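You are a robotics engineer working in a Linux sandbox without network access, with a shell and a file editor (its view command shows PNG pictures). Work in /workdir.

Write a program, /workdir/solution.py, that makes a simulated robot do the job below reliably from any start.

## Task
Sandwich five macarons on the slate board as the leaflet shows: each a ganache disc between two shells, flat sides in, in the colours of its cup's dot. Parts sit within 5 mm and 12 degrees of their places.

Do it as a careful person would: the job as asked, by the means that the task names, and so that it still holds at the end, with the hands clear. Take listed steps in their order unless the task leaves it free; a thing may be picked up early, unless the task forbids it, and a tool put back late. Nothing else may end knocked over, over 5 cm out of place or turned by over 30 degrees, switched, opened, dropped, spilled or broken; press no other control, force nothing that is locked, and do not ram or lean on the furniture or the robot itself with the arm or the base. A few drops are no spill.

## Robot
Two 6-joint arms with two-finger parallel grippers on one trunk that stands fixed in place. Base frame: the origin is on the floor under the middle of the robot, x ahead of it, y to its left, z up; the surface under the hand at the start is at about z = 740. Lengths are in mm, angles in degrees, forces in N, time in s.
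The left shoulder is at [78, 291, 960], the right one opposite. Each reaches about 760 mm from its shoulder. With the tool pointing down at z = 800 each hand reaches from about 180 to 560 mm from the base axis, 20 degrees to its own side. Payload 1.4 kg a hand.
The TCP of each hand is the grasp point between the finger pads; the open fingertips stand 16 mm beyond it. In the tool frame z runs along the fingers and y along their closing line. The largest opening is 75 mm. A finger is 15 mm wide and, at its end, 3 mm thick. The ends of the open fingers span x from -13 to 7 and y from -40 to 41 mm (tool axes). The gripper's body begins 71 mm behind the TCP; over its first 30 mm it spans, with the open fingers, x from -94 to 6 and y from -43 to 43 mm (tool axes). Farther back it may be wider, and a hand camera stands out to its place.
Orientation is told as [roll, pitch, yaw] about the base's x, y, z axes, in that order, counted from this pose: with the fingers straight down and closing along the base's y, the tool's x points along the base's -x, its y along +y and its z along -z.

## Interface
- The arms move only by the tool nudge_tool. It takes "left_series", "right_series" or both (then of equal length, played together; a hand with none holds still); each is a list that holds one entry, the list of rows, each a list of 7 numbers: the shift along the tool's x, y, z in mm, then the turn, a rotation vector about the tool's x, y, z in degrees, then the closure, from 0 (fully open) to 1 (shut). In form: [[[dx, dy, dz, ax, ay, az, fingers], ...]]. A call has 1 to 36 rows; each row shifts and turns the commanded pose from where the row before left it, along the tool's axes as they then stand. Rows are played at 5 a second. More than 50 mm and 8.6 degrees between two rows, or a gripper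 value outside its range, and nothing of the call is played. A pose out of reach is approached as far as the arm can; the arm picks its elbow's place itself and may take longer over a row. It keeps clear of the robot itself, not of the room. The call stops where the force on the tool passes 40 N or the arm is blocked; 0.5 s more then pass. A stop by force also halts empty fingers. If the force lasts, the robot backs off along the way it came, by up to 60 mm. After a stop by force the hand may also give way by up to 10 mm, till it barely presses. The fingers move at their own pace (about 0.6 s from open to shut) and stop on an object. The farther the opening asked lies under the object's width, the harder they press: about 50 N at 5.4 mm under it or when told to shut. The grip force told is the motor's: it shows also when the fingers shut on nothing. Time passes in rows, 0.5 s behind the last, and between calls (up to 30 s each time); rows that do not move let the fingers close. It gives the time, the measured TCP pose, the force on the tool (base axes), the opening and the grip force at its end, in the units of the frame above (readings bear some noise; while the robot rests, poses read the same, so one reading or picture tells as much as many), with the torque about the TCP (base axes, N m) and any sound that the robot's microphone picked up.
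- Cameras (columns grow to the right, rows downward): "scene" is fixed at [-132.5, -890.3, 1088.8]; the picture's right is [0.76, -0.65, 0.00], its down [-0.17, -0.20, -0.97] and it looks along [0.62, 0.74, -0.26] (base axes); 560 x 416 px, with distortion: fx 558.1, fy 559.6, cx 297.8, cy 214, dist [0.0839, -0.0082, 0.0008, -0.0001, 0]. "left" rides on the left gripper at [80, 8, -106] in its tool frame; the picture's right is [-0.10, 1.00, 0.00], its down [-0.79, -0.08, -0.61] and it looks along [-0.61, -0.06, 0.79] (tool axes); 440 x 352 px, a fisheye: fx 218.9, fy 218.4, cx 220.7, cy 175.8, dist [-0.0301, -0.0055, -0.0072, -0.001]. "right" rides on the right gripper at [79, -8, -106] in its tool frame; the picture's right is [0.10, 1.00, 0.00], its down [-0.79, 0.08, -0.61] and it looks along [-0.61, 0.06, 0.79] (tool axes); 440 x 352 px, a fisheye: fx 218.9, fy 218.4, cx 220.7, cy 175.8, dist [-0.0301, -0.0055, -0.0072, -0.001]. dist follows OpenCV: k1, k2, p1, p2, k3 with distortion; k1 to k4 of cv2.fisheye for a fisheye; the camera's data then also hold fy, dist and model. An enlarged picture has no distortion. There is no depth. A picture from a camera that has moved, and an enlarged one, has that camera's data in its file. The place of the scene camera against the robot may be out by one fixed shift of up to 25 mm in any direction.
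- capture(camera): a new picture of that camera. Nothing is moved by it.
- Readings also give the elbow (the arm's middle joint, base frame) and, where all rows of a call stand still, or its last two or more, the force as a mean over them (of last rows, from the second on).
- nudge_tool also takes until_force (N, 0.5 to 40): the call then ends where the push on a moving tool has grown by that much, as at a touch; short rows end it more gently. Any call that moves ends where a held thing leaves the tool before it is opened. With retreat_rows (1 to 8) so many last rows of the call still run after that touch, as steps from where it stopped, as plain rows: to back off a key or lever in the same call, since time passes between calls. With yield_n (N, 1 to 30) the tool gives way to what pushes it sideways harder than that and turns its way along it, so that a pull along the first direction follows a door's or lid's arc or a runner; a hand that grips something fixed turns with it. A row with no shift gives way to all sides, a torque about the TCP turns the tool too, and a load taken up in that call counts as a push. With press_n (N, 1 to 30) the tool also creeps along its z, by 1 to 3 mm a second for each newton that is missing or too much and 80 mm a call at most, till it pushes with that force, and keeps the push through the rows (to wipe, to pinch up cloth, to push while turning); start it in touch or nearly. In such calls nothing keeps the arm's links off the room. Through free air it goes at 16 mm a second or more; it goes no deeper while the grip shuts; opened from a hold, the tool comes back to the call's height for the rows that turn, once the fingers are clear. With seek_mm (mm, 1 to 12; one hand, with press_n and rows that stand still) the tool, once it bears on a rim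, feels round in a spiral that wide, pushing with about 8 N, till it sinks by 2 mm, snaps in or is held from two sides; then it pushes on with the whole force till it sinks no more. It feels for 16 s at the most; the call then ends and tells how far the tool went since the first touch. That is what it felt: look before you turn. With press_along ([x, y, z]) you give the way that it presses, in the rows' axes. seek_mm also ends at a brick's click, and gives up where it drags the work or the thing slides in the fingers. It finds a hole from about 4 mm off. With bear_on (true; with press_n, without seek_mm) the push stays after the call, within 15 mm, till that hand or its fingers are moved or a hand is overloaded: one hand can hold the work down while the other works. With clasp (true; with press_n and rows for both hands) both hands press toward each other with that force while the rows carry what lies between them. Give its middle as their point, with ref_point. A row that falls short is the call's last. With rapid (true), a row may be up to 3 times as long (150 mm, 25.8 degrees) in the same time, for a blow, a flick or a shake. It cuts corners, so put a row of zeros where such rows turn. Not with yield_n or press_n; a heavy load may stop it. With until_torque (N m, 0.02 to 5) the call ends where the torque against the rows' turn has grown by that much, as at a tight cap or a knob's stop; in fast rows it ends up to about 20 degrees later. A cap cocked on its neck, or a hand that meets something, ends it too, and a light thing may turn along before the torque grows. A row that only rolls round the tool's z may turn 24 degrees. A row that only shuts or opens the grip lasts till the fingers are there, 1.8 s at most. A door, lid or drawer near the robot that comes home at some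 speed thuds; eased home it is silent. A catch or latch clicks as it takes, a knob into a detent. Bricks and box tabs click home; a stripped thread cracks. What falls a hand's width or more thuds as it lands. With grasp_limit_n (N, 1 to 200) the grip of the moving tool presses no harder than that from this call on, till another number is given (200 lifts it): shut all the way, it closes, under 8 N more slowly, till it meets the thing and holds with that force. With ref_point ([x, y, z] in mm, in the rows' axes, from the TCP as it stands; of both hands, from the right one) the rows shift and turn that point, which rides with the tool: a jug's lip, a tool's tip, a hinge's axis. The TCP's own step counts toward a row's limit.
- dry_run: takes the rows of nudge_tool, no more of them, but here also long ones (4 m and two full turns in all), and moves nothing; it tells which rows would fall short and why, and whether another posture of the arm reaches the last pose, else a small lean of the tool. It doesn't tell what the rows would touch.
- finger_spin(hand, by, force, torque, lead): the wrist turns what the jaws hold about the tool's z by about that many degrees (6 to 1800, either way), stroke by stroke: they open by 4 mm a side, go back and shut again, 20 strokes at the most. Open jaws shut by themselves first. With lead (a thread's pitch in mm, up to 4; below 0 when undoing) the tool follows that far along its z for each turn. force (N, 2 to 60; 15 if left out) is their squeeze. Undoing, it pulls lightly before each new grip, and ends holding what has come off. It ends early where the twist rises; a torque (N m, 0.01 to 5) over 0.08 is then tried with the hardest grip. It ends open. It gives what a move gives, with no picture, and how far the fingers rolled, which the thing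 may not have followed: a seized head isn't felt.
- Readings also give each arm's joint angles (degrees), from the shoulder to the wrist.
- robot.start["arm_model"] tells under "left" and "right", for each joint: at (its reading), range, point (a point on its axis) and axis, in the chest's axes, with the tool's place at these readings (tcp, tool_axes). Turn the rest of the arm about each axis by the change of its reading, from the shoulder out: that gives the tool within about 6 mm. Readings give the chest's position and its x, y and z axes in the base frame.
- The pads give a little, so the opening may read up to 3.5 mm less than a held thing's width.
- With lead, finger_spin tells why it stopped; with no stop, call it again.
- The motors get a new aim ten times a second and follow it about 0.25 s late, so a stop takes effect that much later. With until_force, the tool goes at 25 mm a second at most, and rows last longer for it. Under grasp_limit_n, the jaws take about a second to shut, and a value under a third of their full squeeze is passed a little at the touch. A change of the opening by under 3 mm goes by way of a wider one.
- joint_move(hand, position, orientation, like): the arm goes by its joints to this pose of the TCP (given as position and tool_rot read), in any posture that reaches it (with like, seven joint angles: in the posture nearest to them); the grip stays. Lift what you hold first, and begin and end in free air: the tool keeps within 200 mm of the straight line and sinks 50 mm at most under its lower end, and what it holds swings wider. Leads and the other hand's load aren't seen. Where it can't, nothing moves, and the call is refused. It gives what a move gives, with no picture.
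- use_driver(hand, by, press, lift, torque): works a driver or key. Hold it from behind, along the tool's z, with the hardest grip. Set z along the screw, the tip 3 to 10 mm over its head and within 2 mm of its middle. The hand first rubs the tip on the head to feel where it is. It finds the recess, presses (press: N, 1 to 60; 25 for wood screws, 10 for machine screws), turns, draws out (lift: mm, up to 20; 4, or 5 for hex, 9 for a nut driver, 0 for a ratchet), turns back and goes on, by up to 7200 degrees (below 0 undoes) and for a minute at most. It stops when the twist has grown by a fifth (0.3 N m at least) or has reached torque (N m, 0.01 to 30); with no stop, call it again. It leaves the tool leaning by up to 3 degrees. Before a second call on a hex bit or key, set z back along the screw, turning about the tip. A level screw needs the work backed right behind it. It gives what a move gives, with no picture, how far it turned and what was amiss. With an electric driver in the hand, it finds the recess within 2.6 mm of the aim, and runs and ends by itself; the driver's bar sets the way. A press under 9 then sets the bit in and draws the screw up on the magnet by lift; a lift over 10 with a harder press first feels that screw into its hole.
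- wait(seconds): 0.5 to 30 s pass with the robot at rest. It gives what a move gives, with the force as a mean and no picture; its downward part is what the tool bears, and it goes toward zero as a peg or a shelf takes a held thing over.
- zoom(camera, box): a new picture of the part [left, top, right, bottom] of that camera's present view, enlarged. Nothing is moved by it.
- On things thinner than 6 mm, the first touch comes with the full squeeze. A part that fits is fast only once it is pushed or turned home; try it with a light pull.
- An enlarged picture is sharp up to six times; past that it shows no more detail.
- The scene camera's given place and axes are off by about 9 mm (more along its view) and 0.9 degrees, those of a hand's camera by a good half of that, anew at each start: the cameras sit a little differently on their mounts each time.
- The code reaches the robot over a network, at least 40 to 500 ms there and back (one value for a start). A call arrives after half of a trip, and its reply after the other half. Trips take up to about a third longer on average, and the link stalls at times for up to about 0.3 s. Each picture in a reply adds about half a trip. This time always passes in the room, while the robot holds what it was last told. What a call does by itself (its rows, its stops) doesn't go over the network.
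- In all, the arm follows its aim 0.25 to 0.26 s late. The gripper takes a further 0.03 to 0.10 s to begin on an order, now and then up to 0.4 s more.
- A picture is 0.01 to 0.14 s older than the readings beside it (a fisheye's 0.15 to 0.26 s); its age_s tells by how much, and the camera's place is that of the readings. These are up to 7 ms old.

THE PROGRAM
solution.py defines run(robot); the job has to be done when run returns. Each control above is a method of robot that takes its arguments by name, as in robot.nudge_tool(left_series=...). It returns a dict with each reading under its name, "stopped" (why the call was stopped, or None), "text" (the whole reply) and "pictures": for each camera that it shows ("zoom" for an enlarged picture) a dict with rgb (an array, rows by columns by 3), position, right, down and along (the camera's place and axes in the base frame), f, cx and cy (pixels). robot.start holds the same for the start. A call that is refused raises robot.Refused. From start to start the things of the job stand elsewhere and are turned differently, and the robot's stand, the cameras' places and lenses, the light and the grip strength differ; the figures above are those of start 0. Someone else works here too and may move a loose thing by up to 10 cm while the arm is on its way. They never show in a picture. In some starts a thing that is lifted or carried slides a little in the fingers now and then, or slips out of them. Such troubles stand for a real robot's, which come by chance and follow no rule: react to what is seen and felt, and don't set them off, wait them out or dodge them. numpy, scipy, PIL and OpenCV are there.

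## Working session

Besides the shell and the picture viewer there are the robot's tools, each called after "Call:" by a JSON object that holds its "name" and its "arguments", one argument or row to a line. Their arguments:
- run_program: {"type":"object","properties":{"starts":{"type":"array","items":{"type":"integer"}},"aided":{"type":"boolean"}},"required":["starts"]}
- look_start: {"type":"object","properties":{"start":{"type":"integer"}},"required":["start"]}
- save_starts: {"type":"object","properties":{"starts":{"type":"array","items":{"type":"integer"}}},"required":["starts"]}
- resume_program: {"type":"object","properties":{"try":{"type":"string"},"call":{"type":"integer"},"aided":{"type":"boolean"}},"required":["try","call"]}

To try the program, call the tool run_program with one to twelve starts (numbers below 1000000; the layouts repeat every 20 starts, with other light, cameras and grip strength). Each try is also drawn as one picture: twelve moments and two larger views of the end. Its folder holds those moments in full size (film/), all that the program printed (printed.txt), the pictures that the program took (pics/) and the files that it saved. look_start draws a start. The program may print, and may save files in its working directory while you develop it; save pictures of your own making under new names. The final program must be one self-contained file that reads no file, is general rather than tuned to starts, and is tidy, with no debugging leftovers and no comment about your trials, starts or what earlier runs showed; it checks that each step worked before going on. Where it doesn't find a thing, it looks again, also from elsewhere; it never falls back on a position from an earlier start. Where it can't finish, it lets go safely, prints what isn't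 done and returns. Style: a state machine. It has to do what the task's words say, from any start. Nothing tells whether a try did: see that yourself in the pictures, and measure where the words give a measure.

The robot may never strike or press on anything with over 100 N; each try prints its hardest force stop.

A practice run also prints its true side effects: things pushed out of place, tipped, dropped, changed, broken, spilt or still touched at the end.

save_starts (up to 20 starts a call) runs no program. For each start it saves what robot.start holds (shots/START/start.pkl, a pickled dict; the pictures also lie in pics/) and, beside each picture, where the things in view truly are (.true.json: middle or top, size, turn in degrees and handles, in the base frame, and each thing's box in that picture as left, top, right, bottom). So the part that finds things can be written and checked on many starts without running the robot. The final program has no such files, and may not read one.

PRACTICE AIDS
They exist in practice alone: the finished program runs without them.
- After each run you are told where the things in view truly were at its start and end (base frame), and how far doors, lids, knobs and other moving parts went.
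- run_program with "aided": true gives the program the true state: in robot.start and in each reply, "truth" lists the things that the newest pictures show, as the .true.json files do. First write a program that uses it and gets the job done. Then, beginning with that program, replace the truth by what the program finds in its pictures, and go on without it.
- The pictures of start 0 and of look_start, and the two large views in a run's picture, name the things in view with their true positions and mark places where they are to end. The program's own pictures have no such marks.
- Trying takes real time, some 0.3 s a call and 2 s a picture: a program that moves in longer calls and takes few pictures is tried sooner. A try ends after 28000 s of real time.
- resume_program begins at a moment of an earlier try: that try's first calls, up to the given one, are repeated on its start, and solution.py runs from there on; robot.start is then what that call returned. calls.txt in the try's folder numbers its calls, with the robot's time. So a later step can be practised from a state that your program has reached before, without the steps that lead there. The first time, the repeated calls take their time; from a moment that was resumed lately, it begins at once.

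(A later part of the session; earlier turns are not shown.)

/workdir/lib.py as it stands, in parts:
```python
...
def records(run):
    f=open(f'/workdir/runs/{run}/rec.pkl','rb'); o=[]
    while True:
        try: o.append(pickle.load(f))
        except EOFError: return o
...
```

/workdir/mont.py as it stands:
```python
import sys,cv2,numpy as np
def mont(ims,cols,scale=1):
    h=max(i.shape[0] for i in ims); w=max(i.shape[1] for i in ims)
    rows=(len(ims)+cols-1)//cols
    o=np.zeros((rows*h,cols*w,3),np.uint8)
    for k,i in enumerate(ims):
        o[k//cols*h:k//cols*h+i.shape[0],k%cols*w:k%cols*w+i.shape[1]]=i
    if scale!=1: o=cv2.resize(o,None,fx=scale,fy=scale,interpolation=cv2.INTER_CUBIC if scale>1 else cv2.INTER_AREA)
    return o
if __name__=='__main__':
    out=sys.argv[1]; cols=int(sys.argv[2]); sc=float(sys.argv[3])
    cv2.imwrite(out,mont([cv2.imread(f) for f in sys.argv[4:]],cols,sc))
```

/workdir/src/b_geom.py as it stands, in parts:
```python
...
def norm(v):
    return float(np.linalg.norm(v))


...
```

Call:
{"name": "run_program", "arguments": {
  "starts": [14,2,15,17,3,9,10,1],
  "aided": true
}}

```text
start 14: the program crashed; ended at 736 s after 367 calls; force stops 2, the hardest at 289 N; side effects: none; picture: runs/042_start14/film.png
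truly, at the start (base frame, mm): slate board middle [451.0, -194.0, 749.0], turned -79.0 degrees; green shell middle [615.0, 77.0, 749.0], turned 91.0 degrees; chocolate ganache disc middle [433.0, -571.0, 748.0], turned 142.0 degrees; green shell middle [614.0, 145.0, 749.0], turned -89.0 degrees; yellow shell middle [414.0, 73.0, 749.0], turned 91.0 degrees; mango ganache disc middle [362.0, -491.0, 748.0], turned -87.0 degrees; yellow shell middle [413.0, 141.0, 749.0], turned -89.0 degrees; purple shell middle [548.0, 76.0, 749.0], turned 91.0 degrees; vanilla ganache disc middle [365.0, -557.0, 748.0], turned -87.0 degrees; purple shell middle [547.0, 144.0, 749.0], turned -89.0 degrees; brown shell middle [682.0, 79.0, 749.0], turned 91.0 degrees; caramel ganache disc middle [495.0, -485.0, 748.0], turned -87.0 degrees; brown shell middle [681.0, 147.0, 749.0], turned -89.0 degrees; blue shell middle [481.0, 74.0, 749.0], turned 91.0 degrees; raspberry ganache disc middle [428.0, -488.0, 748.0], turned -87.0 degrees; blue shell middle [480.0, 142.0, 749.0], turned -89.0 degrees
truly, at the end (base frame, mm): slate board middle [523.0, -107.0, 749.0], turned -91.0 degrees; green shell middle [615.0, 104.0, 749.0], turned 91.0 degrees; chocolate ganache disc middle [433.0, -571.0, 748.0], turned 142.0 degrees; green shell middle [614.0, 172.0, 749.0], turned -89.0 degrees; yellow shell middle [414.0, 99.0, 749.0], turned 91.0 degrees; mango ganache disc middle [362.0, -491.0, 748.0], turned -87.0 degrees; yellow shell middle [413.0, 167.0, 749.0], turned -89.0 degrees; purple shell middle [537.0, -106.0, 759.0], turned 48.0 degrees; vanilla ganache disc middle [492.0, -104.0, 758.0], turned -35.0 degrees; purple shell middle [456.0, -109.0, 745.0], turned -109.0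 degrees; brown shell middle [413.0, -130.0, 745.0], turned 163.0 degrees; caramel ganache disc middle [491.0, -185.0, 758.0], turned 95.0 degrees; brown shell middle [525.0, -167.0, 762.0], turned 41.0 degrees; blue shell middle [481.0, 100.0, 749.0], turned 92.0 degrees; raspberry ganache disc middle [428.0, -488.0, 748.0], turned -87.0 degrees; blue shell middle [480.0, 169.0, 749.0], turned -89.0 degrees
Not done: the green lower shell is not in its place; skipped.
Not done: the yellow lower shell is not in its place; skipped.
Not done: the blue lower shell is not in its place; skipped.
Not done: the chocolate ganache is not in its place; skipped.
Not done: the mango ganache is not in its place; skipped.
Not done: the raspberry ganache is not in its place; skipped.
Not done: the green upper shell is not in its place; skipped.
Not done: the yellow upper shell is not in its place; skipped.
Not done: the brown upper shell is not in its place; the brown upper shell could not be brought there.
Not done: the blue upper shell is not in its place; skipped.
Traceback (most recent call last):
  File "solution.py", line 2191, in run
    raise RuntimeError('development build')
RuntimeError: development build

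start 2: the program crashed; ended at 565 s after 351 calls; force stops 0; side effects: none; picture: runs/042_start2/film.png
truly, at the start (base frame, mm): slate board middle [472.0, -213.0, 749.0], turned -85.0 degrees; green shell middle [522.0, 90.0, 749.0], turned 81.0 degrees; chocolate ganache disc middle [479.0, -574.0, 748.0], turned -91.0 degrees; green shell middle [533.0, 158.0, 749.0], turned -99.0 degrees; yellow shell middle [324.0, 122.0, 749.0], turned 81.0 degrees; mango ganache disc middle [414.0, -507.0, 748.0], turned -91.0 degrees; yellow shell middle [334.0, 189.0, 749.0], turned -99.0 degrees; purple shell middle [456.0, 101.0, 749.0], turned 81.0 degrees; vanilla ganache disc middle [412.0, -573.0, 748.0], turned -91.0 degrees; purple shell middle [467.0, 168.0, 749.0], turned -99.0 degrees; brown shell middle [588.0, 80.0, 749.0], turned 81.0 degrees; caramel ganache disc middle [548.0, -509.0, 748.0], turned -91.0 degrees; brown shell middle [599.0, 147.0, 749.0], turned -99.0 degrees; blue shell middle [390.0, 111.0, 749.0], turned 81.0 degrees; raspberry ganache disc middle [474.0, -489.0, 748.0], turned 115.0 degrees; blue shell middle [400.0, 178.0, 749.0], turned -99.0 degrees
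truly, at the end (base frame, mm): slate board middle [501.0, -201.0, 749.0], turned -89.0 degrees; green shell middle [523.0, 91.0, 749.0], turned 81.0 degrees; chocolate ganache disc middle [479.0, -574.0, 748.0], turned -91.0 degrees; green shell middle [533.0, 158.0, 749.0], turned -99.0 degrees; mango ganache disc middle [414.0, -507.0, 748.0], turned -91.0 degrees; purple shell middle [514.0, -200.0, 759.0], turned 45.0 degrees; vanilla ganache disc middle [511.0, -202.0, 768.0], turned -46.0 degrees; purple shell middle [512.0, -201.0, 778.0], turned -145.0 degrees; brown shell middle [390.0, -140.0, 745.0], turned 152.0 degrees; caramel ganache disc middle [516.0, -263.0, 768.0], turned -62.0 degrees; brown shell middle [515.0, -267.0, 759.0], turned 94.0 degrees; blue shell middle [390.0, 111.0, 749.0], turned 81.0 degrees; raspberry ganache disc middle [474.0, -489.0, 748.0], turned 115.0 degrees; blue shell middle [401.0, 179.0, 749.0], turned -99.0 degrees; folded t-shirt middle [198.0, 535.0, 771.0], turned -89.0 degrees; ganache tray middle [480.0, -541.0, 744.0], turned -91.0 degrees
Not done: the green lower shell is not in its place; skipped.
Not done: the yellow lower shell is not in its place; skipped.
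Not done: the blue lower shell is not in its place; skipped.
Not done: the chocolate ganache is not in its place; skipped.
Not done: the mango ganache is not in its place; skipped.
Not done: the raspberry ganache is not in its place; skipped.
Not done: the green upper shell is not in its place; skipped.
Not done: the yellow upper shell is not in its place; skipped.
Not done: the brown upper shell is not in its place; the brown upper shell could not be brought there.
Not done: the blue upper shell is not in its place; skipped.
Traceback (most recent call last):
  File "solution.py", line 2191, in run
    raise RuntimeError('development build')
RuntimeError: development build

start 15: the program crashed; ended at 636 s after 370 calls; force stops 0; side effects: none; picture: runs/042_start15/film.png
truly, at the start (base frame, mm): slate board middle [474.0, -255.0, 749.0], turned -91.0 degrees; green shell middle [602.0, 44.0, 749.0], turned 92.0 degrees; chocolate ganache disc middle [512.0, -638.0, 748.0], turned -92.0 degrees; green shell middle [600.0, 112.0, 749.0], turned -88.0 degrees; yellow shell middle [402.0, 37.0, 749.0], turned 92.0 degrees; mango ganache disc middle [453.0, -554.0, 748.0], turned 163.0 degrees; yellow shell middle [399.0, 105.0, 749.0], turned -88.0 degrees; purple shell middle [536.0, 42.0, 749.0], turned 92.0 degrees; vanilla ganache disc middle [445.0, -636.0, 748.0], turned -92.0 degrees; purple shell middle [533.0, 110.0, 749.0], turned -88.0 degrees; brown shell middle [669.0, 47.0, 749.0], turned 92.0 degrees; caramel ganache disc middle [581.0, -575.0, 748.0], turned -92.0 degrees; brown shell middle [667.0, 115.0, 749.0], turned -88.0 degrees; blue shell middle [469.0, 39.0, 749.0], turned 92.0 degrees; raspberry ganache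 disc middle [515.0, -572.0, 748.0], turned -92.0 degrees; blue shell middle [466.0, 107.0, 749.0], turned -88.0 degrees
truly, at the end (base frame, mm): slate board middle [503.0, -261.0, 749.0], turned -83.0 degrees; green shell middle [603.0, 44.0, 749.0], turned 92.0 degrees; chocolate ganache disc middle [512.0, -638.0, 748.0], turned -92.0 degrees; green shell middle [600.0, 112.0, 749.0], turned -88.0 degrees; yellow shell middle [402.0, 37.0, 749.0], turned 92.0 degrees; mango ganache disc middle [453.0, -554.0, 748.0], turned 163.0 degrees; yellow shell middle [399.0, 105.0, 749.0], turned -88.0 degrees; purple shell middle [516.0, -260.0, 759.0], turned 70.0 degrees; vanilla ganache disc middle [516.0, -260.0, 768.0], turned -35.0 degrees; purple shell middle [514.0, -261.0, 778.0], turned -118.0 degrees; brown shell middle [446.0, -635.0, 749.0], turned 124.0 degrees; caramel ganache disc middle [579.0, -575.0, 748.0], turned -86.0 degrees; brown shell middle [576.0, -339.0, 745.0], turned 16.0 degrees; blue shell middle [469.0, 40.0, 749.0], turned 92.0 degrees; raspberry ganache disc middle [515.0, -572.0, 748.0], turned -92.0 degrees; blue shell middle [466.0, 107.0, 749.0], turned -88.0 degrees
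Not done: the green lower shell is not in its place; skipped.
Not done: the yellow lower shell is not in its place; skipped.
Not done: the brown lower shell is not in its place; the brown lower shell is out of sight or out of reach.
Not done: the blue lower shell is not in its place; skipped.
Not done: the chocolate ganache is not in its place; skipped.
Not done: the mango ganache is not in its place; skipped.
Not done: the caramel ganache is not in its place; the brown lower shell is out of sight or out of reach.
Not done: the raspberry ganache is not in its place; skipped.
Not done: the green upper shell is not in its place; skipped.
Not done: the yellow upper shell is not in its place; skipped.
Not done: the brown upper shell is not in its place; the brown lower shell is out of sight or out of reach.
Not done: the blue upper shell is not in its place; skipped.
Traceback (most recent call last):
  File "solution.py", line 2191, in run
    raise RuntimeError('development build')
RuntimeError: development build

start 17: the program crashed; ended at 557 s after 279 calls; force stops 0; side effects: none; picture: runs/042_start17/film.png
truly, at the start (base frame, mm): slate board middle [477.0, -234.0, 749.0], turned -99.0 degrees; green shell middle [578.0, 52.0, 749.0], turned 94.0 degrees; chocolate ganache disc middle [448.0, -558.0, 748.0], turned -97.0 degrees; green shell middle [573.0, 120.0, 749.0], turned -86.0 degrees; yellow shell middle [377.0, 39.0, 749.0], turned 94.0 degrees; mango ganache disc middle [390.0, -484.0, 748.0], turned -97.0 degrees; yellow shell middle [372.0, 107.0, 749.0], turned -86.0 degrees; purple shell middle [511.0, 48.0, 749.0], turned 94.0 degrees; vanilla ganache disc middle [381.0, -549.0, 748.0], turned -97.0 degrees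; purple shell middle [506.0, 116.0, 749.0], turned -86.0 degrees; brown shell middle [644.0, 57.0, 749.0], turned 94.0 degrees; caramel ganache disc middle [523.0, -501.0, 748.0], turned -97.0 degrees; brown shell middle [640.0, 140.0, 749.0], turned -91.0 degrees; blue shell middle [444.0, 44.0, 749.0], turned 94.0 degrees; raspberry ganache disc middle [462.0, -482.0, 748.0], turned -1.0 degrees; blue shell middle [439.0, 111.0, 749.0], turned -86.0 degrees
truly, at the end (base frame, mm): slate board middle [477.0, -234.0, 749.0], turned -99.0 degrees; green shell middle [578.0, 53.0, 749.0], turned 94.0 degrees; chocolate ganache disc middle [448.0, -558.0, 748.0], turned -97.0 degrees; green shell middle [574.0, 120.0, 749.0], turned -86.0 degrees; yellow shell middle [377.0, 39.0, 749.0], turned 94.0 degrees; mango ganache disc middle [390.0, -484.0, 748.0], turned -97.0 degrees; yellow shell middle [373.0, 107.0, 749.0], turned -86.0 degrees; purple shell middle [489.0, -235.0, 759.0], turned 63.0 degrees; vanilla ganache disc middle [491.0, -235.0, 768.0], turned -50.0 degrees; purple shell middle [488.0, -236.0, 778.0], turned -124.0 degrees; brown shell middle [480.0, -301.0, 759.0], turned 50.0 degrees; caramel ganache disc middle [481.0, -300.0, 768.0], turned -74.0 degrees; brown shell middle [481.0, -301.0, 778.0], turned -105.0 degrees; blue shell middle [444.0, 44.0, 749.0], turned 94.0 degrees; raspberry ganache disc middle [462.0, -482.0, 748.0], turned -1.0 degrees; blue shell middle [440.0, 112.0, 749.0], turned -86.0 degrees
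Not done: the green lower shell is not in its place; skipped.
Not done: the yellow lower shell is not in its place; skipped.
Not done: the blue lower shell is not in its place; skipped.
Not done: the chocolate ganache is not in its place; skipped.
Not done: the mango ganache is not in its place; skipped.
Not done: the raspberry ganache is not in its place; skipped.
Not done: the green upper shell is not in its place; skipped.
Not done: the yellow upper shell is not in its place; skipped.
Not done: the blue upper shell is not in its place; skipped.
Traceback (most recent call last):
  File "solution.py", line 2191, in run
    raise RuntimeError('development build')
RuntimeError: development build

start 3: the program crashed; ended at 521 s after 258 calls; force stops 0; side effects: fl low3 on the floor; picture: runs/042_start3/film.png
truly, at the start (base frame, mm): slate board middle [432.0, -184.0, 749.0], turned 83.0 degrees; green shell middle [617.0, 113.0, 749.0], turned 99.0 degrees; chocolate ganache disc middle [448.0, -533.0, 748.0], turned -101.0 degrees; green shell middle [607.0, 180.0, 749.0], turned -81.0 degrees; yellow shell middle [418.0, 83.0, 749.0], turned 99.0 degrees; mango ganache disc middle [394.0, -456.0, 748.0], turned -101.0 degrees; yellow shell middle [408.0, 150.0, 749.0], turned -81.0 degrees; purple shell middle [551.0, 103.0, 749.0], turned 99.0 degrees; vanilla ganache disc middle [382.0, -521.0, 748.0], turned -101.0 degrees; purple shell middle [540.0, 170.0, 749.0], turned -81.0 degrees; brown shell middle [683.0, 123.0, 749.0], turned 99.0 degrees; caramel ganache disc middle [526.0, -480.0, 748.0], turned -101.0 degrees; brown shell middle [673.0, 190.0, 749.0], turned -81.0 degrees; blue shell middle [484.0, 93.0, 749.0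], turned 99.0 degrees; raspberry ganache disc middle [467.0, -479.0, 748.0], turned 78.0 degrees; blue shell middle [459.0, 170.0, 749.0], turned 96.0 degrees
truly, at the end (base frame, mm): slate board middle [432.0, -184.0, 749.0], turned 83.0 degrees; green shell middle [617.0, 113.0, 749.0], turned 99.0 degrees; chocolate ganache disc middle [448.0, -533.0, 748.0], turned -101.0 degrees; green shell middle [607.0, 180.0, 749.0], turned -81.0 degrees; yellow shell middle [418.0, 83.0, 749.0], turned 99.0 degrees; mango ganache disc middle [394.0, -456.0, 748.0], turned -101.0 degrees; yellow shell middle [408.0, 150.0, 749.0], turned -81.0 degrees; purple shell middle [419.0, -183.0, 759.0], turned 66.0 degrees; vanilla ganache disc middle [422.0, -182.0, 768.0], turned -49.0 degrees; purple shell middle [418.0, -183.0, 778.0], turned -120.0 degrees; brown shell middle [137.0, -253.0, 5.0], turned -163.0 degrees; caramel ganache disc middle [427.0, -117.0, 768.0], turned -53.0 degrees; brown shell middle [426.0, -117.0, 759.0], turned 41.0 degrees; blue shell middle [485.0, 93.0, 749.0], turned 99.0 degrees; raspberry ganache disc middle [467.0, -479.0, 748.0], turned 78.0 degrees; blue shell middle [460.0, 170.0, 749.0], turned 96.0 degrees
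Not done: the green lower shell is not in its place; skipped.
Not done: the yellow lower shell is not in its place; skipped.
Not done: the blue lower shell is not in its place; skipped.
Not done: the chocolate ganache is not in its place; skipped.
Not done: the mango ganache is not in its place; skipped.
Not done: the raspberry ganache is not in its place; skipped.
Not done: the green upper shell is not in its place; skipped.
Not done: the yellow upper shell is not in its place; skipped.
Not done: the brown upper shell is not in its place; the brown upper shell is out of sight or out of reach.
Not done: the blue upper shell is not in its place; skipped.
Traceback (most recent call last):
  File "solution.py", line 2191, in run
    raise RuntimeError('development build')
RuntimeError: development build

start 9: the program crashed; ended at 664 s after 391 calls; force stops 0; side effects: none; picture: runs/042_start9/film.png
truly, at the start (base frame, mm): slate board middle [433.0, -241.0, 749.0], turned -106.0 degrees; green shell middle [583.0, 113.0, 749.0], turned 86.0 degrees; chocolate ganache disc middle [544.0, -563.0, 748.0], turned -88.0 degrees; green shell middle [588.0, 181.0, 749.0], turned -94.0 degrees; yellow shell middle [383.0, 128.0, 749.0], turned 86.0 degrees; mango ganache disc middle [475.0, -499.0, 748.0], turned -88.0 degrees; yellow shell middle [388.0, 196.0, 749.0], turned -94.0 degrees; purple shell middle [516.0, 118.0, 749.0], turned 86.0 degrees; vanilla ganache disc middle [477.0, -565.0, 748.0], turned -88.0 degrees; purple shell middle [521.0, 186.0, 749.0], turned -94.0 degrees; brown shell middle [650.0, 108.0, 749.0], turned 86.0 degrees; caramel ganache disc middle [608.0, -495.0, 748.0], turned -88.0 degrees; brown shell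 middle [655.0, 176.0, 749.0], turned -94.0 degrees; blue shell middle [449.0, 123.0, 749.0], turned 86.0 degrees; raspberry ganache disc middle [542.0, -497.0, 748.0], turned -88.0 degrees; blue shell middle [454.0, 191.0, 749.0], turned -94.0 degrees
truly, at the end (base frame, mm): slate board middle [450.0, -237.0, 749.0], turned -109.0 degrees; green shell middle [584.0, 114.0, 749.0], turned 86.0 degrees; chocolate ganache disc middle [544.0, -563.0, 748.0], turned -88.0 degrees; green shell middle [589.0, 182.0, 749.0], turned -94.0 degrees; yellow shell middle [383.0, 129.0, 749.0], turned 86.0 degrees; mango ganache disc middle [474.0, -500.0, 748.0], turned -88.0 degrees; purple shell middle [462.0, -241.0, 759.0], turned 48.0 degrees; vanilla ganache disc middle [461.0, -240.0, 768.0], turned -50.0 degrees; purple shell middle [459.0, -240.0, 778.0], turned -138.0 degrees; brown shell middle [318.0, -244.0, 745.0], turned -92.0 degrees; caramel ganache disc middle [440.0, -303.0, 768.0], turned -73.0 degrees; brown shell middle [441.0, -304.0, 759.0], turned 7.0 degrees; blue shell middle [450.0, 124.0, 749.0], turned 86.0 degrees; raspberry ganache disc middle [541.0, -497.0, 748.0], turned -88.0 degrees; blue shell middle [455.0, 192.0, 749.0], turned -94.0 degrees; folded t-shirt middle [198.0, 535.0, 771.0], turned -89.0 degrees
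Not done: the green lower shell is not in its place; skipped.
Not done: the yellow lower shell is not in its place; skipped.
Not done: the blue lower shell is not in its place; skipped.
Not done: the chocolate ganache is not in its place; skipped.
Not done: the mango ganache is not in its place; skipped.
Not done: the raspberry ganache is not in its place; skipped.
Not done: the green upper shell is not in its place; skipped.
Not done: the yellow upper shell is not in its place; skipped.
Not done: the brown upper shell is not in its place; the brown upper shell could not be brought there.
Not done: the blue upper shell is not in its place; skipped.
Traceback (most recent call last):
  File "solution.py", line 2191, in run
    raise RuntimeError('development build')
RuntimeError: development build

start 10: the program crashed; ended at 400 s after 228 calls; force stops 0; side effects: none; picture: runs/042_start10/film.png
truly, at the start (base frame, mm): slate board middle [415.0, -121.0, 749.0], turned -94.0 degrees; green shell middle [524.0, 194.0, 749.0], turned 81.0 degrees; chocolate ganache disc middle [400.0, -490.0, 748.0], turned -83.0 degrees; green shell middle [535.0, 261.0, 749.0], turned -99.0 degrees; yellow shell middle [326.0, 225.0, 749.0], turned 81.0 degrees; mango ganache disc middle [326.0, -432.0, 748.0], turned -83.0 degrees; yellow shell middle [336.0, 293.0, 749.0], turned -99.0 degrees; purple shell middle [458.0, 204.0, 749.0], turned 81.0 degrees; vanilla ganache disc middle [334.0, -498.0, 748.0], turned -83.0 degrees; purple shell middle [469.0, 271.0, 749.0], turned -99.0 degrees; brown shell middle [590.0, 183.0, 749.0], turned 81.0 degrees; caramel ganache disc middle [459.0, -416.0, 748.0], turned -83.0 degrees; brown shell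 middle [601.0, 250.0, 749.0], turned -99.0 degrees; blue shell middle [392.0, 215.0, 749.0], turned 81.0 degrees; raspberry ganache disc middle [393.0, -424.0, 748.0], turned -83.0 degrees; blue shell middle [403.0, 282.0, 749.0], turned -99.0 degrees
truly, at the end (base frame, mm): slate board middle [434.0, -106.0, 749.0], turned -97.0 degrees; green shell middle [524.0, 194.0, 749.0], turned 81.0 degrees; chocolate ganache disc middle [400.0, -490.0, 748.0], turned -83.0 degrees; green shell middle [535.0, 261.0, 749.0], turned -99.0 degrees; yellow shell middle [326.0, 225.0, 749.0], turned 81.0 degrees; mango ganache disc middle [326.0, -432.0, 748.0], turned -83.0 degrees; yellow shell middle [336.0, 293.0, 749.0], turned -99.0 degrees; purple shell middle [447.0, -108.0, 759.0], turned 42.0 degrees; vanilla ganache disc middle [447.0, -107.0, 768.0], turned -23.0 degrees; purple shell middle [446.0, -107.0, 778.0], turned -147.0 degrees; brown shell middle [439.0, -173.0, 778.0], turned -107.0 degrees; caramel ganache disc middle [439.0, -173.0, 768.0], turned -52.0 degrees; brown shell middle [439.0, -173.0, 759.0], turned 145.0 degrees; blue shell middle [392.0, 215.0, 749.0], turned 81.0 degrees; raspberry ganache disc middle [393.0, -424.0, 748.0], turned -83.0 degrees; blue shell middle [403.0, 282.0, 749.0], turned -99.0 degrees
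Not done: the green lower shell is not in its place; skipped.
Not done: the yellow lower shell is not in its place; skipped.
Not done: the blue lower shell is not in its place; skipped.
Not done: the chocolate ganache is not in its place; skipped.
Not done: the mango ganache is not in its place; skipped.
Not done: the raspberry ganache is not in its place; skipped.
Not done: the green upper shell is not in its place; skipped.
Not done: the yellow upper shell is not in its place; skipped.
Not done: the blue upper shell is not in its place; skipped.
Traceback (most recent call last):
  File "solution.py", line 2191, in run
    raise RuntimeError('development build')
RuntimeError: development build

start 1: the program crashed; ended at 764 s after 435 calls; force stops 0; side effects: none; picture: runs/042_start1/film.png
truly, at the start (base frame, mm): slate board middle [413.0, -183.0, 749.0], turned -91.0 degrees; green shell middle [479.0, 107.0, 749.0], turned 86.0 degrees; chocolate ganache disc middle [409.0, -584.0, 748.0], turned 179.0 degrees; green shell middle [484.0, 174.0, 749.0], turned -94.0 degrees; yellow shell middle [279.0, 121.0, 749.0], turned 86.0 degrees; mango ganache disc middle [362.0, -506.0, 748.0], turned -97.0 degrees; yellow shell middle [283.0, 189.0, 749.0], turned -94.0 degrees; purple shell middle [412.0, 111.0, 749.0], turned 86.0 degrees; vanilla ganache disc middle [353.0, -571.0, 748.0], turned -97.0 degrees; purple shell middle [417.0, 179.0, 749.0], turned -94.0 degrees; brown shell middle [546.0, 102.0, 749.0], turned 86.0 degrees; caramel ganache disc middle [494.0, -523.0, 748.0], turned -97.0 degrees; brown shell middle [551.0, 170.0, 749.0], turned -94.0 degrees; blue shell middle [345.0, 116.0, 749.0], turned 86.0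 degrees; raspberry ganache disc middle [428.0, -514.0, 748.0], turned -97.0 degrees; blue shell middle [350.0, 184.0, 749.0], turned -94.0 degrees
truly, at the end (base frame, mm): slate board middle [419.0, -180.0, 749.0], turned -92.0 degrees; green shell middle [479.0, 107.0, 749.0], turned 86.0 degrees; chocolate ganache disc middle [409.0, -584.0, 748.0], turned 179.0 degrees; green shell middle [484.0, 175.0, 749.0], turned -94.0 degrees; mango ganache disc middle [362.0, -506.0, 748.0], turned -97.0 degrees; yellow shell middle [284.0, 189.0, 749.0], turned -94.0 degrees; purple shell middle [432.0, -180.0, 759.0], turned 51.0 degrees; vanilla ganache disc middle [433.0, -181.0, 768.0], turned -39.0 degrees; purple shell middle [433.0, -181.0, 778.0], turned -137.0 degrees; brown shell middle [285.0, -208.0, 745.0], turned 172.0 degrees; caramel ganache disc middle [429.0, -247.0, 768.0], turned -64.0 degrees; brown shell middle [430.0, -246.0, 759.0], turned 21.0 degrees; blue shell middle [346.0, 116.0, 749.0], turned 86.0 degrees; raspberry ganache disc middle [428.0, -514.0, 748.0], turned -97.0 degrees; blue shell middle [350.0, 184.0, 749.0], turned -94.0 degrees; folded t-shirt middle [148.0, 535.0, 771.0], turned -89.0 degrees
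Not done: the green lower shell is not in its place; skipped.
Not done: the yellow lower shell is not in its place; skipped.
Not done: the blue lower shell is not in its place; skipped.
Not done: the chocolate ganache is not in its place; skipped.
Not done: the mango ganache is not in its place; skipped.
Not done: the raspberry ganache is not in its place; skipped.
Not done: the green upper shell is not in its place; skipped.
Not done: the yellow upper shell is not in its place; skipped.
Not done: the brown upper shell is not in its place; the brown upper shell could not be brought there.
Not done: the blue upper shell is not in its place; skipped.
Traceback (most recent call last):
  File "solution.py", line 2191, in run
    raise RuntimeError('development build')
RuntimeError: development build
```

```bash
cd /workdir && cp old/final_4.py solution.py && for s in 14; do grep -n -A22 "TURN brown" runs/042_start$s/log.txt | cut -c1-230; done; grep -n "stop\|force" runs/042_start14/log.txt | grep -v until_force | cut -c1-300
```

```text
407:  TURN brown lower shell [ 325.4 -151.8  745. ] ('TRUE', ([552.0, 76.0, 749.0], 0))
408- move r 24 {} t 403.3 F [-0.8, -1.2, -0.3] w 38.9 13.8  
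409-   to [ 334.9 -189.2  815. ] 104 -35 miss [-0.3  0.7  1.2]
410- pic 175 capture right
411-  obs [] 9 drift [-0.7 -0.  -0.5] z [ 0.4  1.8  0.5  1.1  0.5 -0.6  0.1  0.1  0.4]
412-  board 9 of 9 [ 0.1 -0.   0. ] [0.4 0.3 0. ]
413- move r 3 {} t 405.0 F [-0.6, 0.4, -0.3] w 38.9 13.8  
414-   to [ 334.9 -189.2  773.7] 104 -35 miss [-2.  -0.4 -0.5]
415- pic 177 capture right
416-  obs [] 7 drift [-0.1  0.4  0.1] z [-0.3  0.6  0.1 -0.   0.4 -0.9 -0.8]
417-  board 7 of 7 [ 0. -0. -0.] [0.2 0.2 0. ]
418- move r 4 {'until_force': 12} t 407.0 F [-0.3, -0.8, 0.8] w 38.9 13.8  
419-   to [ 334.9 -189.2  758.7] 104 -35 miss [0.2 0.8 0.7]
420- move r 20 {'press_n': 4, 'press_along': [-0.575761463404875, -0.004005793732396072, 0.8176079077861529]} t 411.6 F [-1.1, -1.9, 3.7] w 38.9 13.6  
421- move r 2 {'grasp_limit_n': 10} t 412.8 F [-1.0, -1.4, 1.1] w 54.0 0.1  
422-  TURNED State.SEEK_PART
423-== SEEK_PART brown lower shell
424- move r 5 {} t 414.5 F [-0.3, 0.6, -1.3] w 54.0 0.0  
425-   to [ 331.3 -158.4  805. ] 105 -37 miss [ 0.2  2.4 -6.1]
426- move r 17 {} t 418.5 F [2.1, 0.9, -0.4] w 74.9 0.1  
427-   to [ 331.3 -158.4  855. ] 28 10 miss [-1.   0.4  1.5]
428- pic 183 capture right
429-  obs ['yell 1.0', 'yelu -1.0'] 13 drift [-0.5  0.3 -0.3] z [-4.   0.   1.3  2.6  1.5  3.3  1.2  0.4 -1.2 -0.8  0.6  0.5  1.1]
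--
822:  TURN brown upper shell [ 325.1 -151.6  745. ] ('TRUE', ([549.0, 75.0, 749.0], 180))
823- move r 17 {} t 646.0 F [-1.9, -0.6, 0.2] w 38.9 13.5  
824-   to [ 295.6 -168.2  815. ] 29 -35 miss [-0.4  1.8  2. ]
825- pic 316 capture right
826-  obs [] 4 drift [-0.3  0.  -0.2] z [ 2.1 -0.5  0.  -0.5]
827-  board 4 of 4 [0. 0. 0.] [0.1 0.1 0. ]
828- move r 3 {} t 647.8 F [-0.7, -0.5, 1.9] w 38.9 13.6  
829-   to [ 295.6 -168.2  773.9] 29 -35 miss [-1.8 -2.   1. ]
830- pic 318 capture right
831-  obs [] 4 drift [-0.  -0.2  0.2] z [ 2.  -0.4 -0.6 -0. ]
832-  board 4 of 4 [-0.1  0.1  0. ] [0.1 0.2 0. ]
833- move r 4 {'until_force': 12} t 649.8 F [-1.7, -1.2, 0.5] w 38.9 13.6  
834-   to [ 295.6 -168.2  758.9] 29 -35 miss [0.9 0.4 0.5]
835- move r 20 {'press_n': 4, 'press_along': [-0.5740571600136735, -0.00016835564339997503, 0.8188152103456636]} t 654.4 F [-5.0, -2.6, 4.5] w 38.9 8.8  
836- move r 2 {'grasp_limit_n': 10} t 655.6 F [-3.7, -2.1, 1.1] w 54.0 0.1  
837-  TURNED State.SEEK_PART
838-== SEEK_PART brown upper shell
839- move r 5 {} t 657.3 F [2.8, 0.9, -2.5] w 54.0 0.0  
840-   to [ 334.6 -147.4  805. ] 30 -32 miss [ 16.4   7.9 -17.7]
841- move r 8 {} t 659.5 F [1.7, 1.0, 0.1] w 74.9 0.1  
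842-   to [ 334.6 -147.4  855. ] 29 10 miss [-13.6  -5.7  25.4]
843- pic 324 capture right
844-  obs ['yelu -1.0'] 1 drift [-0.3 -0.1 -0.2] z [-0.2]
--
910:  TURN brown upper shell [ 343.5 -134.9  745. ] ('TRUE', ([327.0, -164.0, 745.0], 180))
911- move r 16 {} t 690.7 F [-0.5, -0.3, 0.1] w 40.0 6.7  
912-   to [ 318.5 -160.   815. ] 45 -35 miss [ 6.1  4.8 -8. ]
913- pic 343 capture right
914-  obs [] 8 drift [ 0.1 -0.8  0.2] z [ 1.   1.9  0.9 -0.  -0.4  2.6  0.5  0.4]
915-  board 8 of 8 [-0.1  0.1  0. ] [0.2 0.2 0. ]
916- move r 3 {} t 692.3 F [-1.8, -3.0, 0.9] w 40.0 6.5  
917-   to [ 318.5 -160.   776.3] 45 -35 miss [-8.6 -6.1  6.9]
918- pic 345 capture right
919-  obs [] 7 drift [-0.  -0.7  0.1] z [-0.2  2.6  0.3 -0.   1.7  1.  -0.1]
920-  board 7 of 7 [-0.1  0.1  0. ] [0.2 0.2 0. ]
921- move r 5 {'until_force': 12} t 694.5 F [-1.1, -0.9, 1.4] w 40.0 7.3  
922-   to [ 318.5 -160.   761.3] 45 -35 miss [0.8 0.8 0.4]
923- move r 20 {'press_n': 6, 'press_along': [-0.5749845493087217, 0.0008113825266238661, 0.8181638648306596]} t 700.0 F [-321.5, -184.3, 156.5] w 25.9 0.0 stopped in row 19 (right hand): the force on the tool passed its limit at 
924- move r 2 {'grasp_limit_n': 10} t 700.7 F [-161.1, -84.3, 121.2] w 45.4 0.1 stopped in row 1 (right hand): the force on the tool passed its limit at 289 N (the readings are from after the stop); the commanded pose is now the m
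925-  TURNED State.SEEK_PART
926-== SEEK_PART brown upper shell
927- move r 18 {} t 703.0 F [4.8, 8.1, 0.5] w 53.6 0.5 stopped in row 1 (right hand): the arm was blocked (hand on something outside); the commanded pose is now the measured one 
928-   to [448.8 -69.3 805. ] 42 -7 miss [ -7.1 -14.1 -88. ]
929- move r 22 {} t 708.6 F [-1.1, -0.4, -1.0] w 74.9 0.0 stopped in row 22 (right hand): the arm was blocked; the commanded pose is now the measured one 
930-   to [448.8 -69.3 855. ] 31 10 miss [23.3 22.3  7.7]
931- pic 351 capture right
932-  obs [] 0 drift [0. 0. 0.] z []
923: move r 20 {'press_n': 6, 'press_along': [-0.5749845493087217, 0.0008113825266238661, 0.8181638648306596]} t 700.0 F [-321.5, -184.3, 156.5] w 25.9 0.0 stopped in row 19 (right hand): the force on the tool passed its limit at 282 N (the readings are from after the stop); the commanded pose is no
924: move r 2 {'grasp_limit_n': 10} t 700.7 F [-161.1, -84.3, 121.2] w 45.4 0.1 stopped in row 1 (right hand): the force on the tool passed its limit at 289 N (the readings are from after the stop); the commanded pose is now the measured one 
927: move r 18 {} t 703.0 F [4.8, 8.1, 0.5] w 53.6 0.5 stopped in row 1 (right hand): the arm was blocked (hand on something outside); the commanded pose is now the measured one 
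929: move r 22 {} t 708.6 F [-1.1, -0.4, -1.0] w 74.9 0.0 stopped in row 22 (right hand): the arm was blocked; the commanded pose is now the measured one 
```

View /workdir/runs/042_start14/film.png

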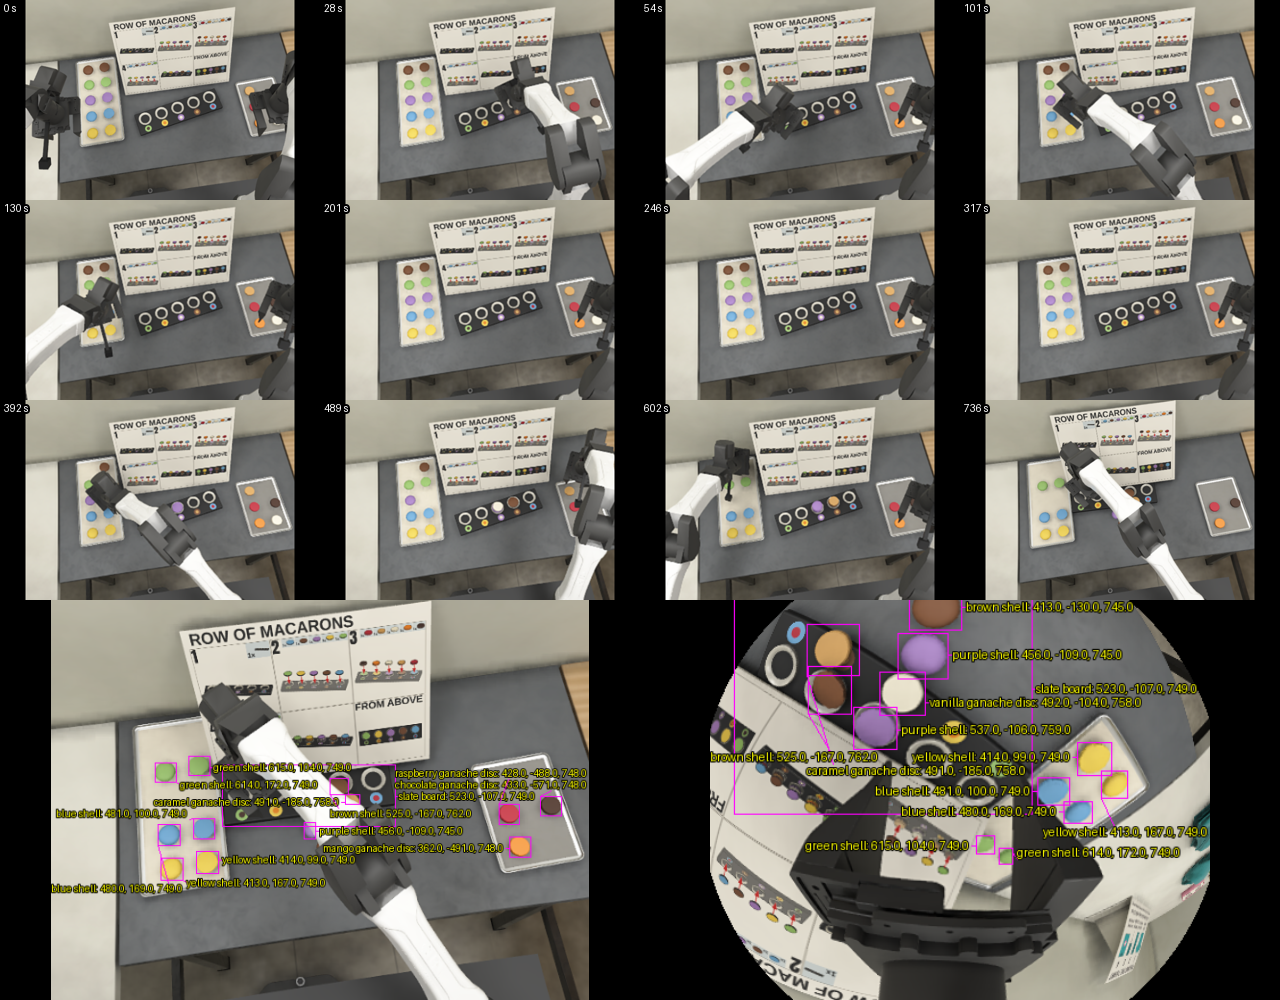

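```bash
cd /workdir && cat > t91.py <<'E'
from lib import *
import sys
for run in sorted(sum((glob.glob('runs/'+p+'_*') for p in sys.argv[1:]),[])):
    if not os.path.exists(run+'/rec.pkl'): continue
    if not os.path.exists(run+'/log.txt') or 'press_n' not in open(run+'/log.txt').read(): continue
    R=records(os.path.basename(run)); print(run)
    for i,(name,kw,r) in enumerate(R):
        if name=='nudge_tool' and 'press_n' in kw:
            s='left' if 'left_series' in kw else 'right'
            a=R[i-1][2]
            if s+'_position' not in a: continue
            d=np.array(r[s+'_position'])-a[s+'_position']
            later=[x[2] for x in R[i+1:i+12] if x[2].get('truth')]
            T=later[0]['truth'] if later else []
            sl=[t for t in T if 'slate' in t['name']]
            br=[(np.round(t['centre']),t['tilt']) for t in T if 'brown' in t['name'] and t['centre'][2]<756]
            print('  ',i,s[0],'F',kw['press_n'],'q',np.round(a[s+'_joint angles']),'->elb',round(r[s+'_joint angles'][3]),'yaw',round(a[s+'_tool_rot'][2]),'way %.0f dz %.0f'%(norm(d[:2]),d[2]),'force',np.round(r[s+'_wrist_force']),'slate',sl and sl[0]['centre'][:2],br[:2] if sys.argv[1]=='042' else '')
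E
python3 t91.py 042 | cut -c1-260; grep -l press_n runs/*/log.txt | cut -d/ -f2 | tr '\n' ' '
```

```text
runs/042_start1
   98 r F 4 q [ 49.  54.   0.  92.  61. 113. -42.] ->elb 84 yaw 96 way 24 dz -9 force [-0.  1.  0.] slate [413.0, -183.0] [(array([546., 102., 749.]), 180), (array([ 330., -144.,  745.]), 180)]
   231 r F 4 q [ 42.  62.   0.  75.  76. 101. -20.] ->elb 59 yaw 66 way 23 dz 1 force [-6. -5.  6.] slate [414.0, -183.0] [(array([ 300., -157.,  745.]), 180)]
   258 r F 6 q [ 42.  62.   0.  75.  78. 102. -20.] ->elb 59 yaw 67 way 22 dz -1 force [-5. -6.  7.] slate [415.0, -183.0] [(array([ 296., -160.,  745.]), 180)]
   283 r F 8 q [ 42.  62.   0.  74.  77. 101. -20.] ->elb 58 yaw 66 way 18 dz 2 force [-5. -6.  8.] slate [416.0, -182.0] [(array([ 306., -149.,  745.]), 180)]
   308 r F 4 q [ 28.  59.   0.  82.  75.  95. -10.] ->elb 68 yaw 40 way 16 dz 7 force [-8. -7.  4.] slate [418.0, -181.0] [(array([ 261., -199.,  745.]), 180)]
   360 r F 6 q [ 28.  59.   0.  83.  75.  95. -10.] ->elb 68 yaw 41 way 15 dz 5 force [-8. -7.  5.] slate [418.0, -181.0] [(array([ 285., -208.,  745.]), 180)]
runs/042_start10
   75 l F 4 q [ 64.  70.   0.  57.  72. 118. -60.] ->elb 44 yaw -130 way 25 dz -2 force [1. 4. 4.] slate [415.0, -121.0] [(array([590., 183., 749.]), 180), (array([319., -72., 745.]), 180)]
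   172 l F 4 q [ 64.  70.   0.  56.  72. 118. -60.] ->elb 42 yaw -129 way 25 dz -4 force [-0.  3.  4.] slate [415.0, -121.0] [(array([356., -23., 745.]), 180)]
   198 r F 6 q [40. 62.  0. 74. 78. 96. -7.] ->elb 56 yaw 48 way 31 dz -6 force [-14. -14.  14.] slate [434.0, -106.0] [(array([ 321., -117.,  745.]), 0)]
runs/042_start14
   179 r F 4 q [ 47.  46.   0. 106.  43. 117. -53.] ->elb 99 yaw 102 way 27 dz -2 force [-1. -2.  4.] slate [451.0, -194.0] [(array([683.,  79., 749.]), 180), (array([ 347., -120.,  745.]), 180)]
   320 r F 4 q [29. 62.  0. 76. 72. 88. -1.] ->elb 60 yaw 30 way 42 dz -0 force [-5. -3.  4.] slate [466.0, -185.0] [(array([ 327., -164.,  745.]), 180)]
   347 r F 6 q [ 34.  65.   0.  67.  76.  94. -10.] ->elb 35 yaw 46 way 144 dz 1 force [-322. -184.  156.] slate [517.0, -131.0] [(array([ 413., -130.,  745.]), 0)]
runs/042_start15
   96 r F 4 q [ 37.  50.   0.  99.  48. 120. -56.] ->elb 91 yaw 97 way 29 dz -2 force [ 0. -3.  3.] slate [474.0, -255.0] [(array([669.,  47., 749.]), 180), (array([ 384., -158.,  745.]), 180)]
   244 r F 4 q [-7. 62.  0. 76. 76. 84.  6.] ->elb 59 yaw -15 way 35 dz -1 force [-16.   1.   9.] slate [481.0, -255.0] [(array([ 348., -309.,  745.]), 180), (array([ 547., -337.,  745.]), 180)]
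   271 r F 6 q [-7. 65.  0. 71. 78. 84.  7.] ->elb 52 yaw -16 way 44 dz -8 force [-8.  4. 10.] slate [503.0, -261.0] [(array([ 401., -317.,  745.]), 0), (array([ 576., -339.,  745.]), 180)]
runs/042_start17
   103 r F 4 q [ 36.  59.   0.  82.  62. 113. -41.] ->elb 70 yaw 81 way 27 dz -3 force [-3. -3.  4.] slate [477.0, -234.0] [(array([650.,  87., 749.]), 180), (array([ 399., -187.,  745.]), 0)]
runs/042_start2
   98 r F 4 q [ 40.  54.   0.  92.  55. 119. -53.] ->elb 85 yaw 99 way 28 dz -8 force [2. 2. 1.] slate [472.0, -213.0] [(array([589.,  80., 749.]), 180), (array([ 381., -184.,  745.]), 180)]
   222 r F 4 q [ 34.  64.   0.  71.  76. 109. -28.] ->elb 55 yaw 68 way 21 dz 5 force [-6. -8.  4.] slate [473.0, -212.0] [(array([ 351., -189.,  745.]), 180)]
   248 r F 6 q [ 25.  62.   0.  74.  76. 108. -28.] ->elb 60 yaw 59 way 17 dz 6 force [-6. -9.  8.] slate [480.0, -205.0] [(array([ 364., -272.,  745.]), 180)]
   271 r F 8 q [ 25.  64.   0.  71.  77. 108. -28.] ->elb 54 yaw 59 way 14 dz 9 force [-8. -8.  8.] slate [489.0, -198.0] [(array([ 349., -259.,  745.]), 180)]
   294 r F 4 q [-5. 65.  0. 71. 76. 71. 31.] ->elb 56 yaw -42 way 17 dz 12 force [-8.  8.  6.] slate [495.0, -199.0] [(array([ 355., -229.,  745.]), 179)]
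   317 r F 6 q [-5. 66.  0. 69. 78. 71. 31.] ->elb 54 yaw -42 way 16 dz 8 force [-9.  7.  6.] slate [496.0, -201.0] [(array([ 362., -204.,  745.]), 180)]
   340 r F 8 q [ 37.  65.   0.  68.  74. 114. -41.] ->elb 53 yaw 85 way 22 dz -6 force [-6. -5.  7.] slate [499.0, -201.0] [(array([ 390., -140.,  745.]), 0)]
runs/042_start3
   97 r F 4 q [ 45.  60.   0.  80.  69. 115. -43.] ->elb 69 yaw 96 way 26 dz -3 force [-1. -3.  4.] slate [432.0, -184.0] [(array([683., 123., 749.]), 180), (array([350., -99., 745.]), 180)]
   229 r F 4 q [ 4. 56.  0. 88. 72. 77. 17.] ->elb 75 yaw -18 way 27 dz 1 force [-4.  0.  5.] slate [432.0, -184.0] [(array([ 167., -246.,   27.]), 61)]
runs/042_start9
   98 r F 4 q [ 39.  57.   0.  86.  65. 114. -42.] ->elb 75 yaw 88 way 25 dz -2 force [-2. -3.  6.] slate [433.0, -241.0] [(array([651., 109., 749.]), 180), (array([ 371., -125.,  745.]), 180)]
   256 r F 4 q [ 20.  61.   0.  79.  77.  96. -10.] ->elb 62 yaw 33 way 15 dz 10 force [-11.  -5.   6.] slate [436.0, -239.0] [(array([ 275., -234.,  745.]), 180)]
   307 r F 6 q [ 20.  62.   0.  76.  78.  96. -10.] ->elb 60 yaw 33 way 12 dz 10 force [-14.  -6.  10.] slate [442.0, -238.0] [(array([ 278., -235.,  745.]), 180)]
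   351 r F 8 q [ 24.  62.   0.  76.  77. 102. -20.] ->elb 61 yaw 49 way 13 dz 9 force [-9. -6.  8.] slate [445.0, -237.0] [(array([ 318., -248.,  745.]), 180)]
   374 r F 4 q [ 24.  62.   0.  76.  77. 102. -19.] ->elb 60 yaw 48 way 19 dz 4 force [-9. -4.  5.] slate [449.0, -237.0] [(array([ 318., -244.,  745.]), 180)]
031_start201 031_start221 033_start223 033_start226 033_start227 033_start229 033_start232 033_start233 033_start234 033_start235 034_start226 034_start227 034_start233 042_start1 042_start10 042_start14 042_start15 042_start17 042_start2 042_start3 042_start9 
```

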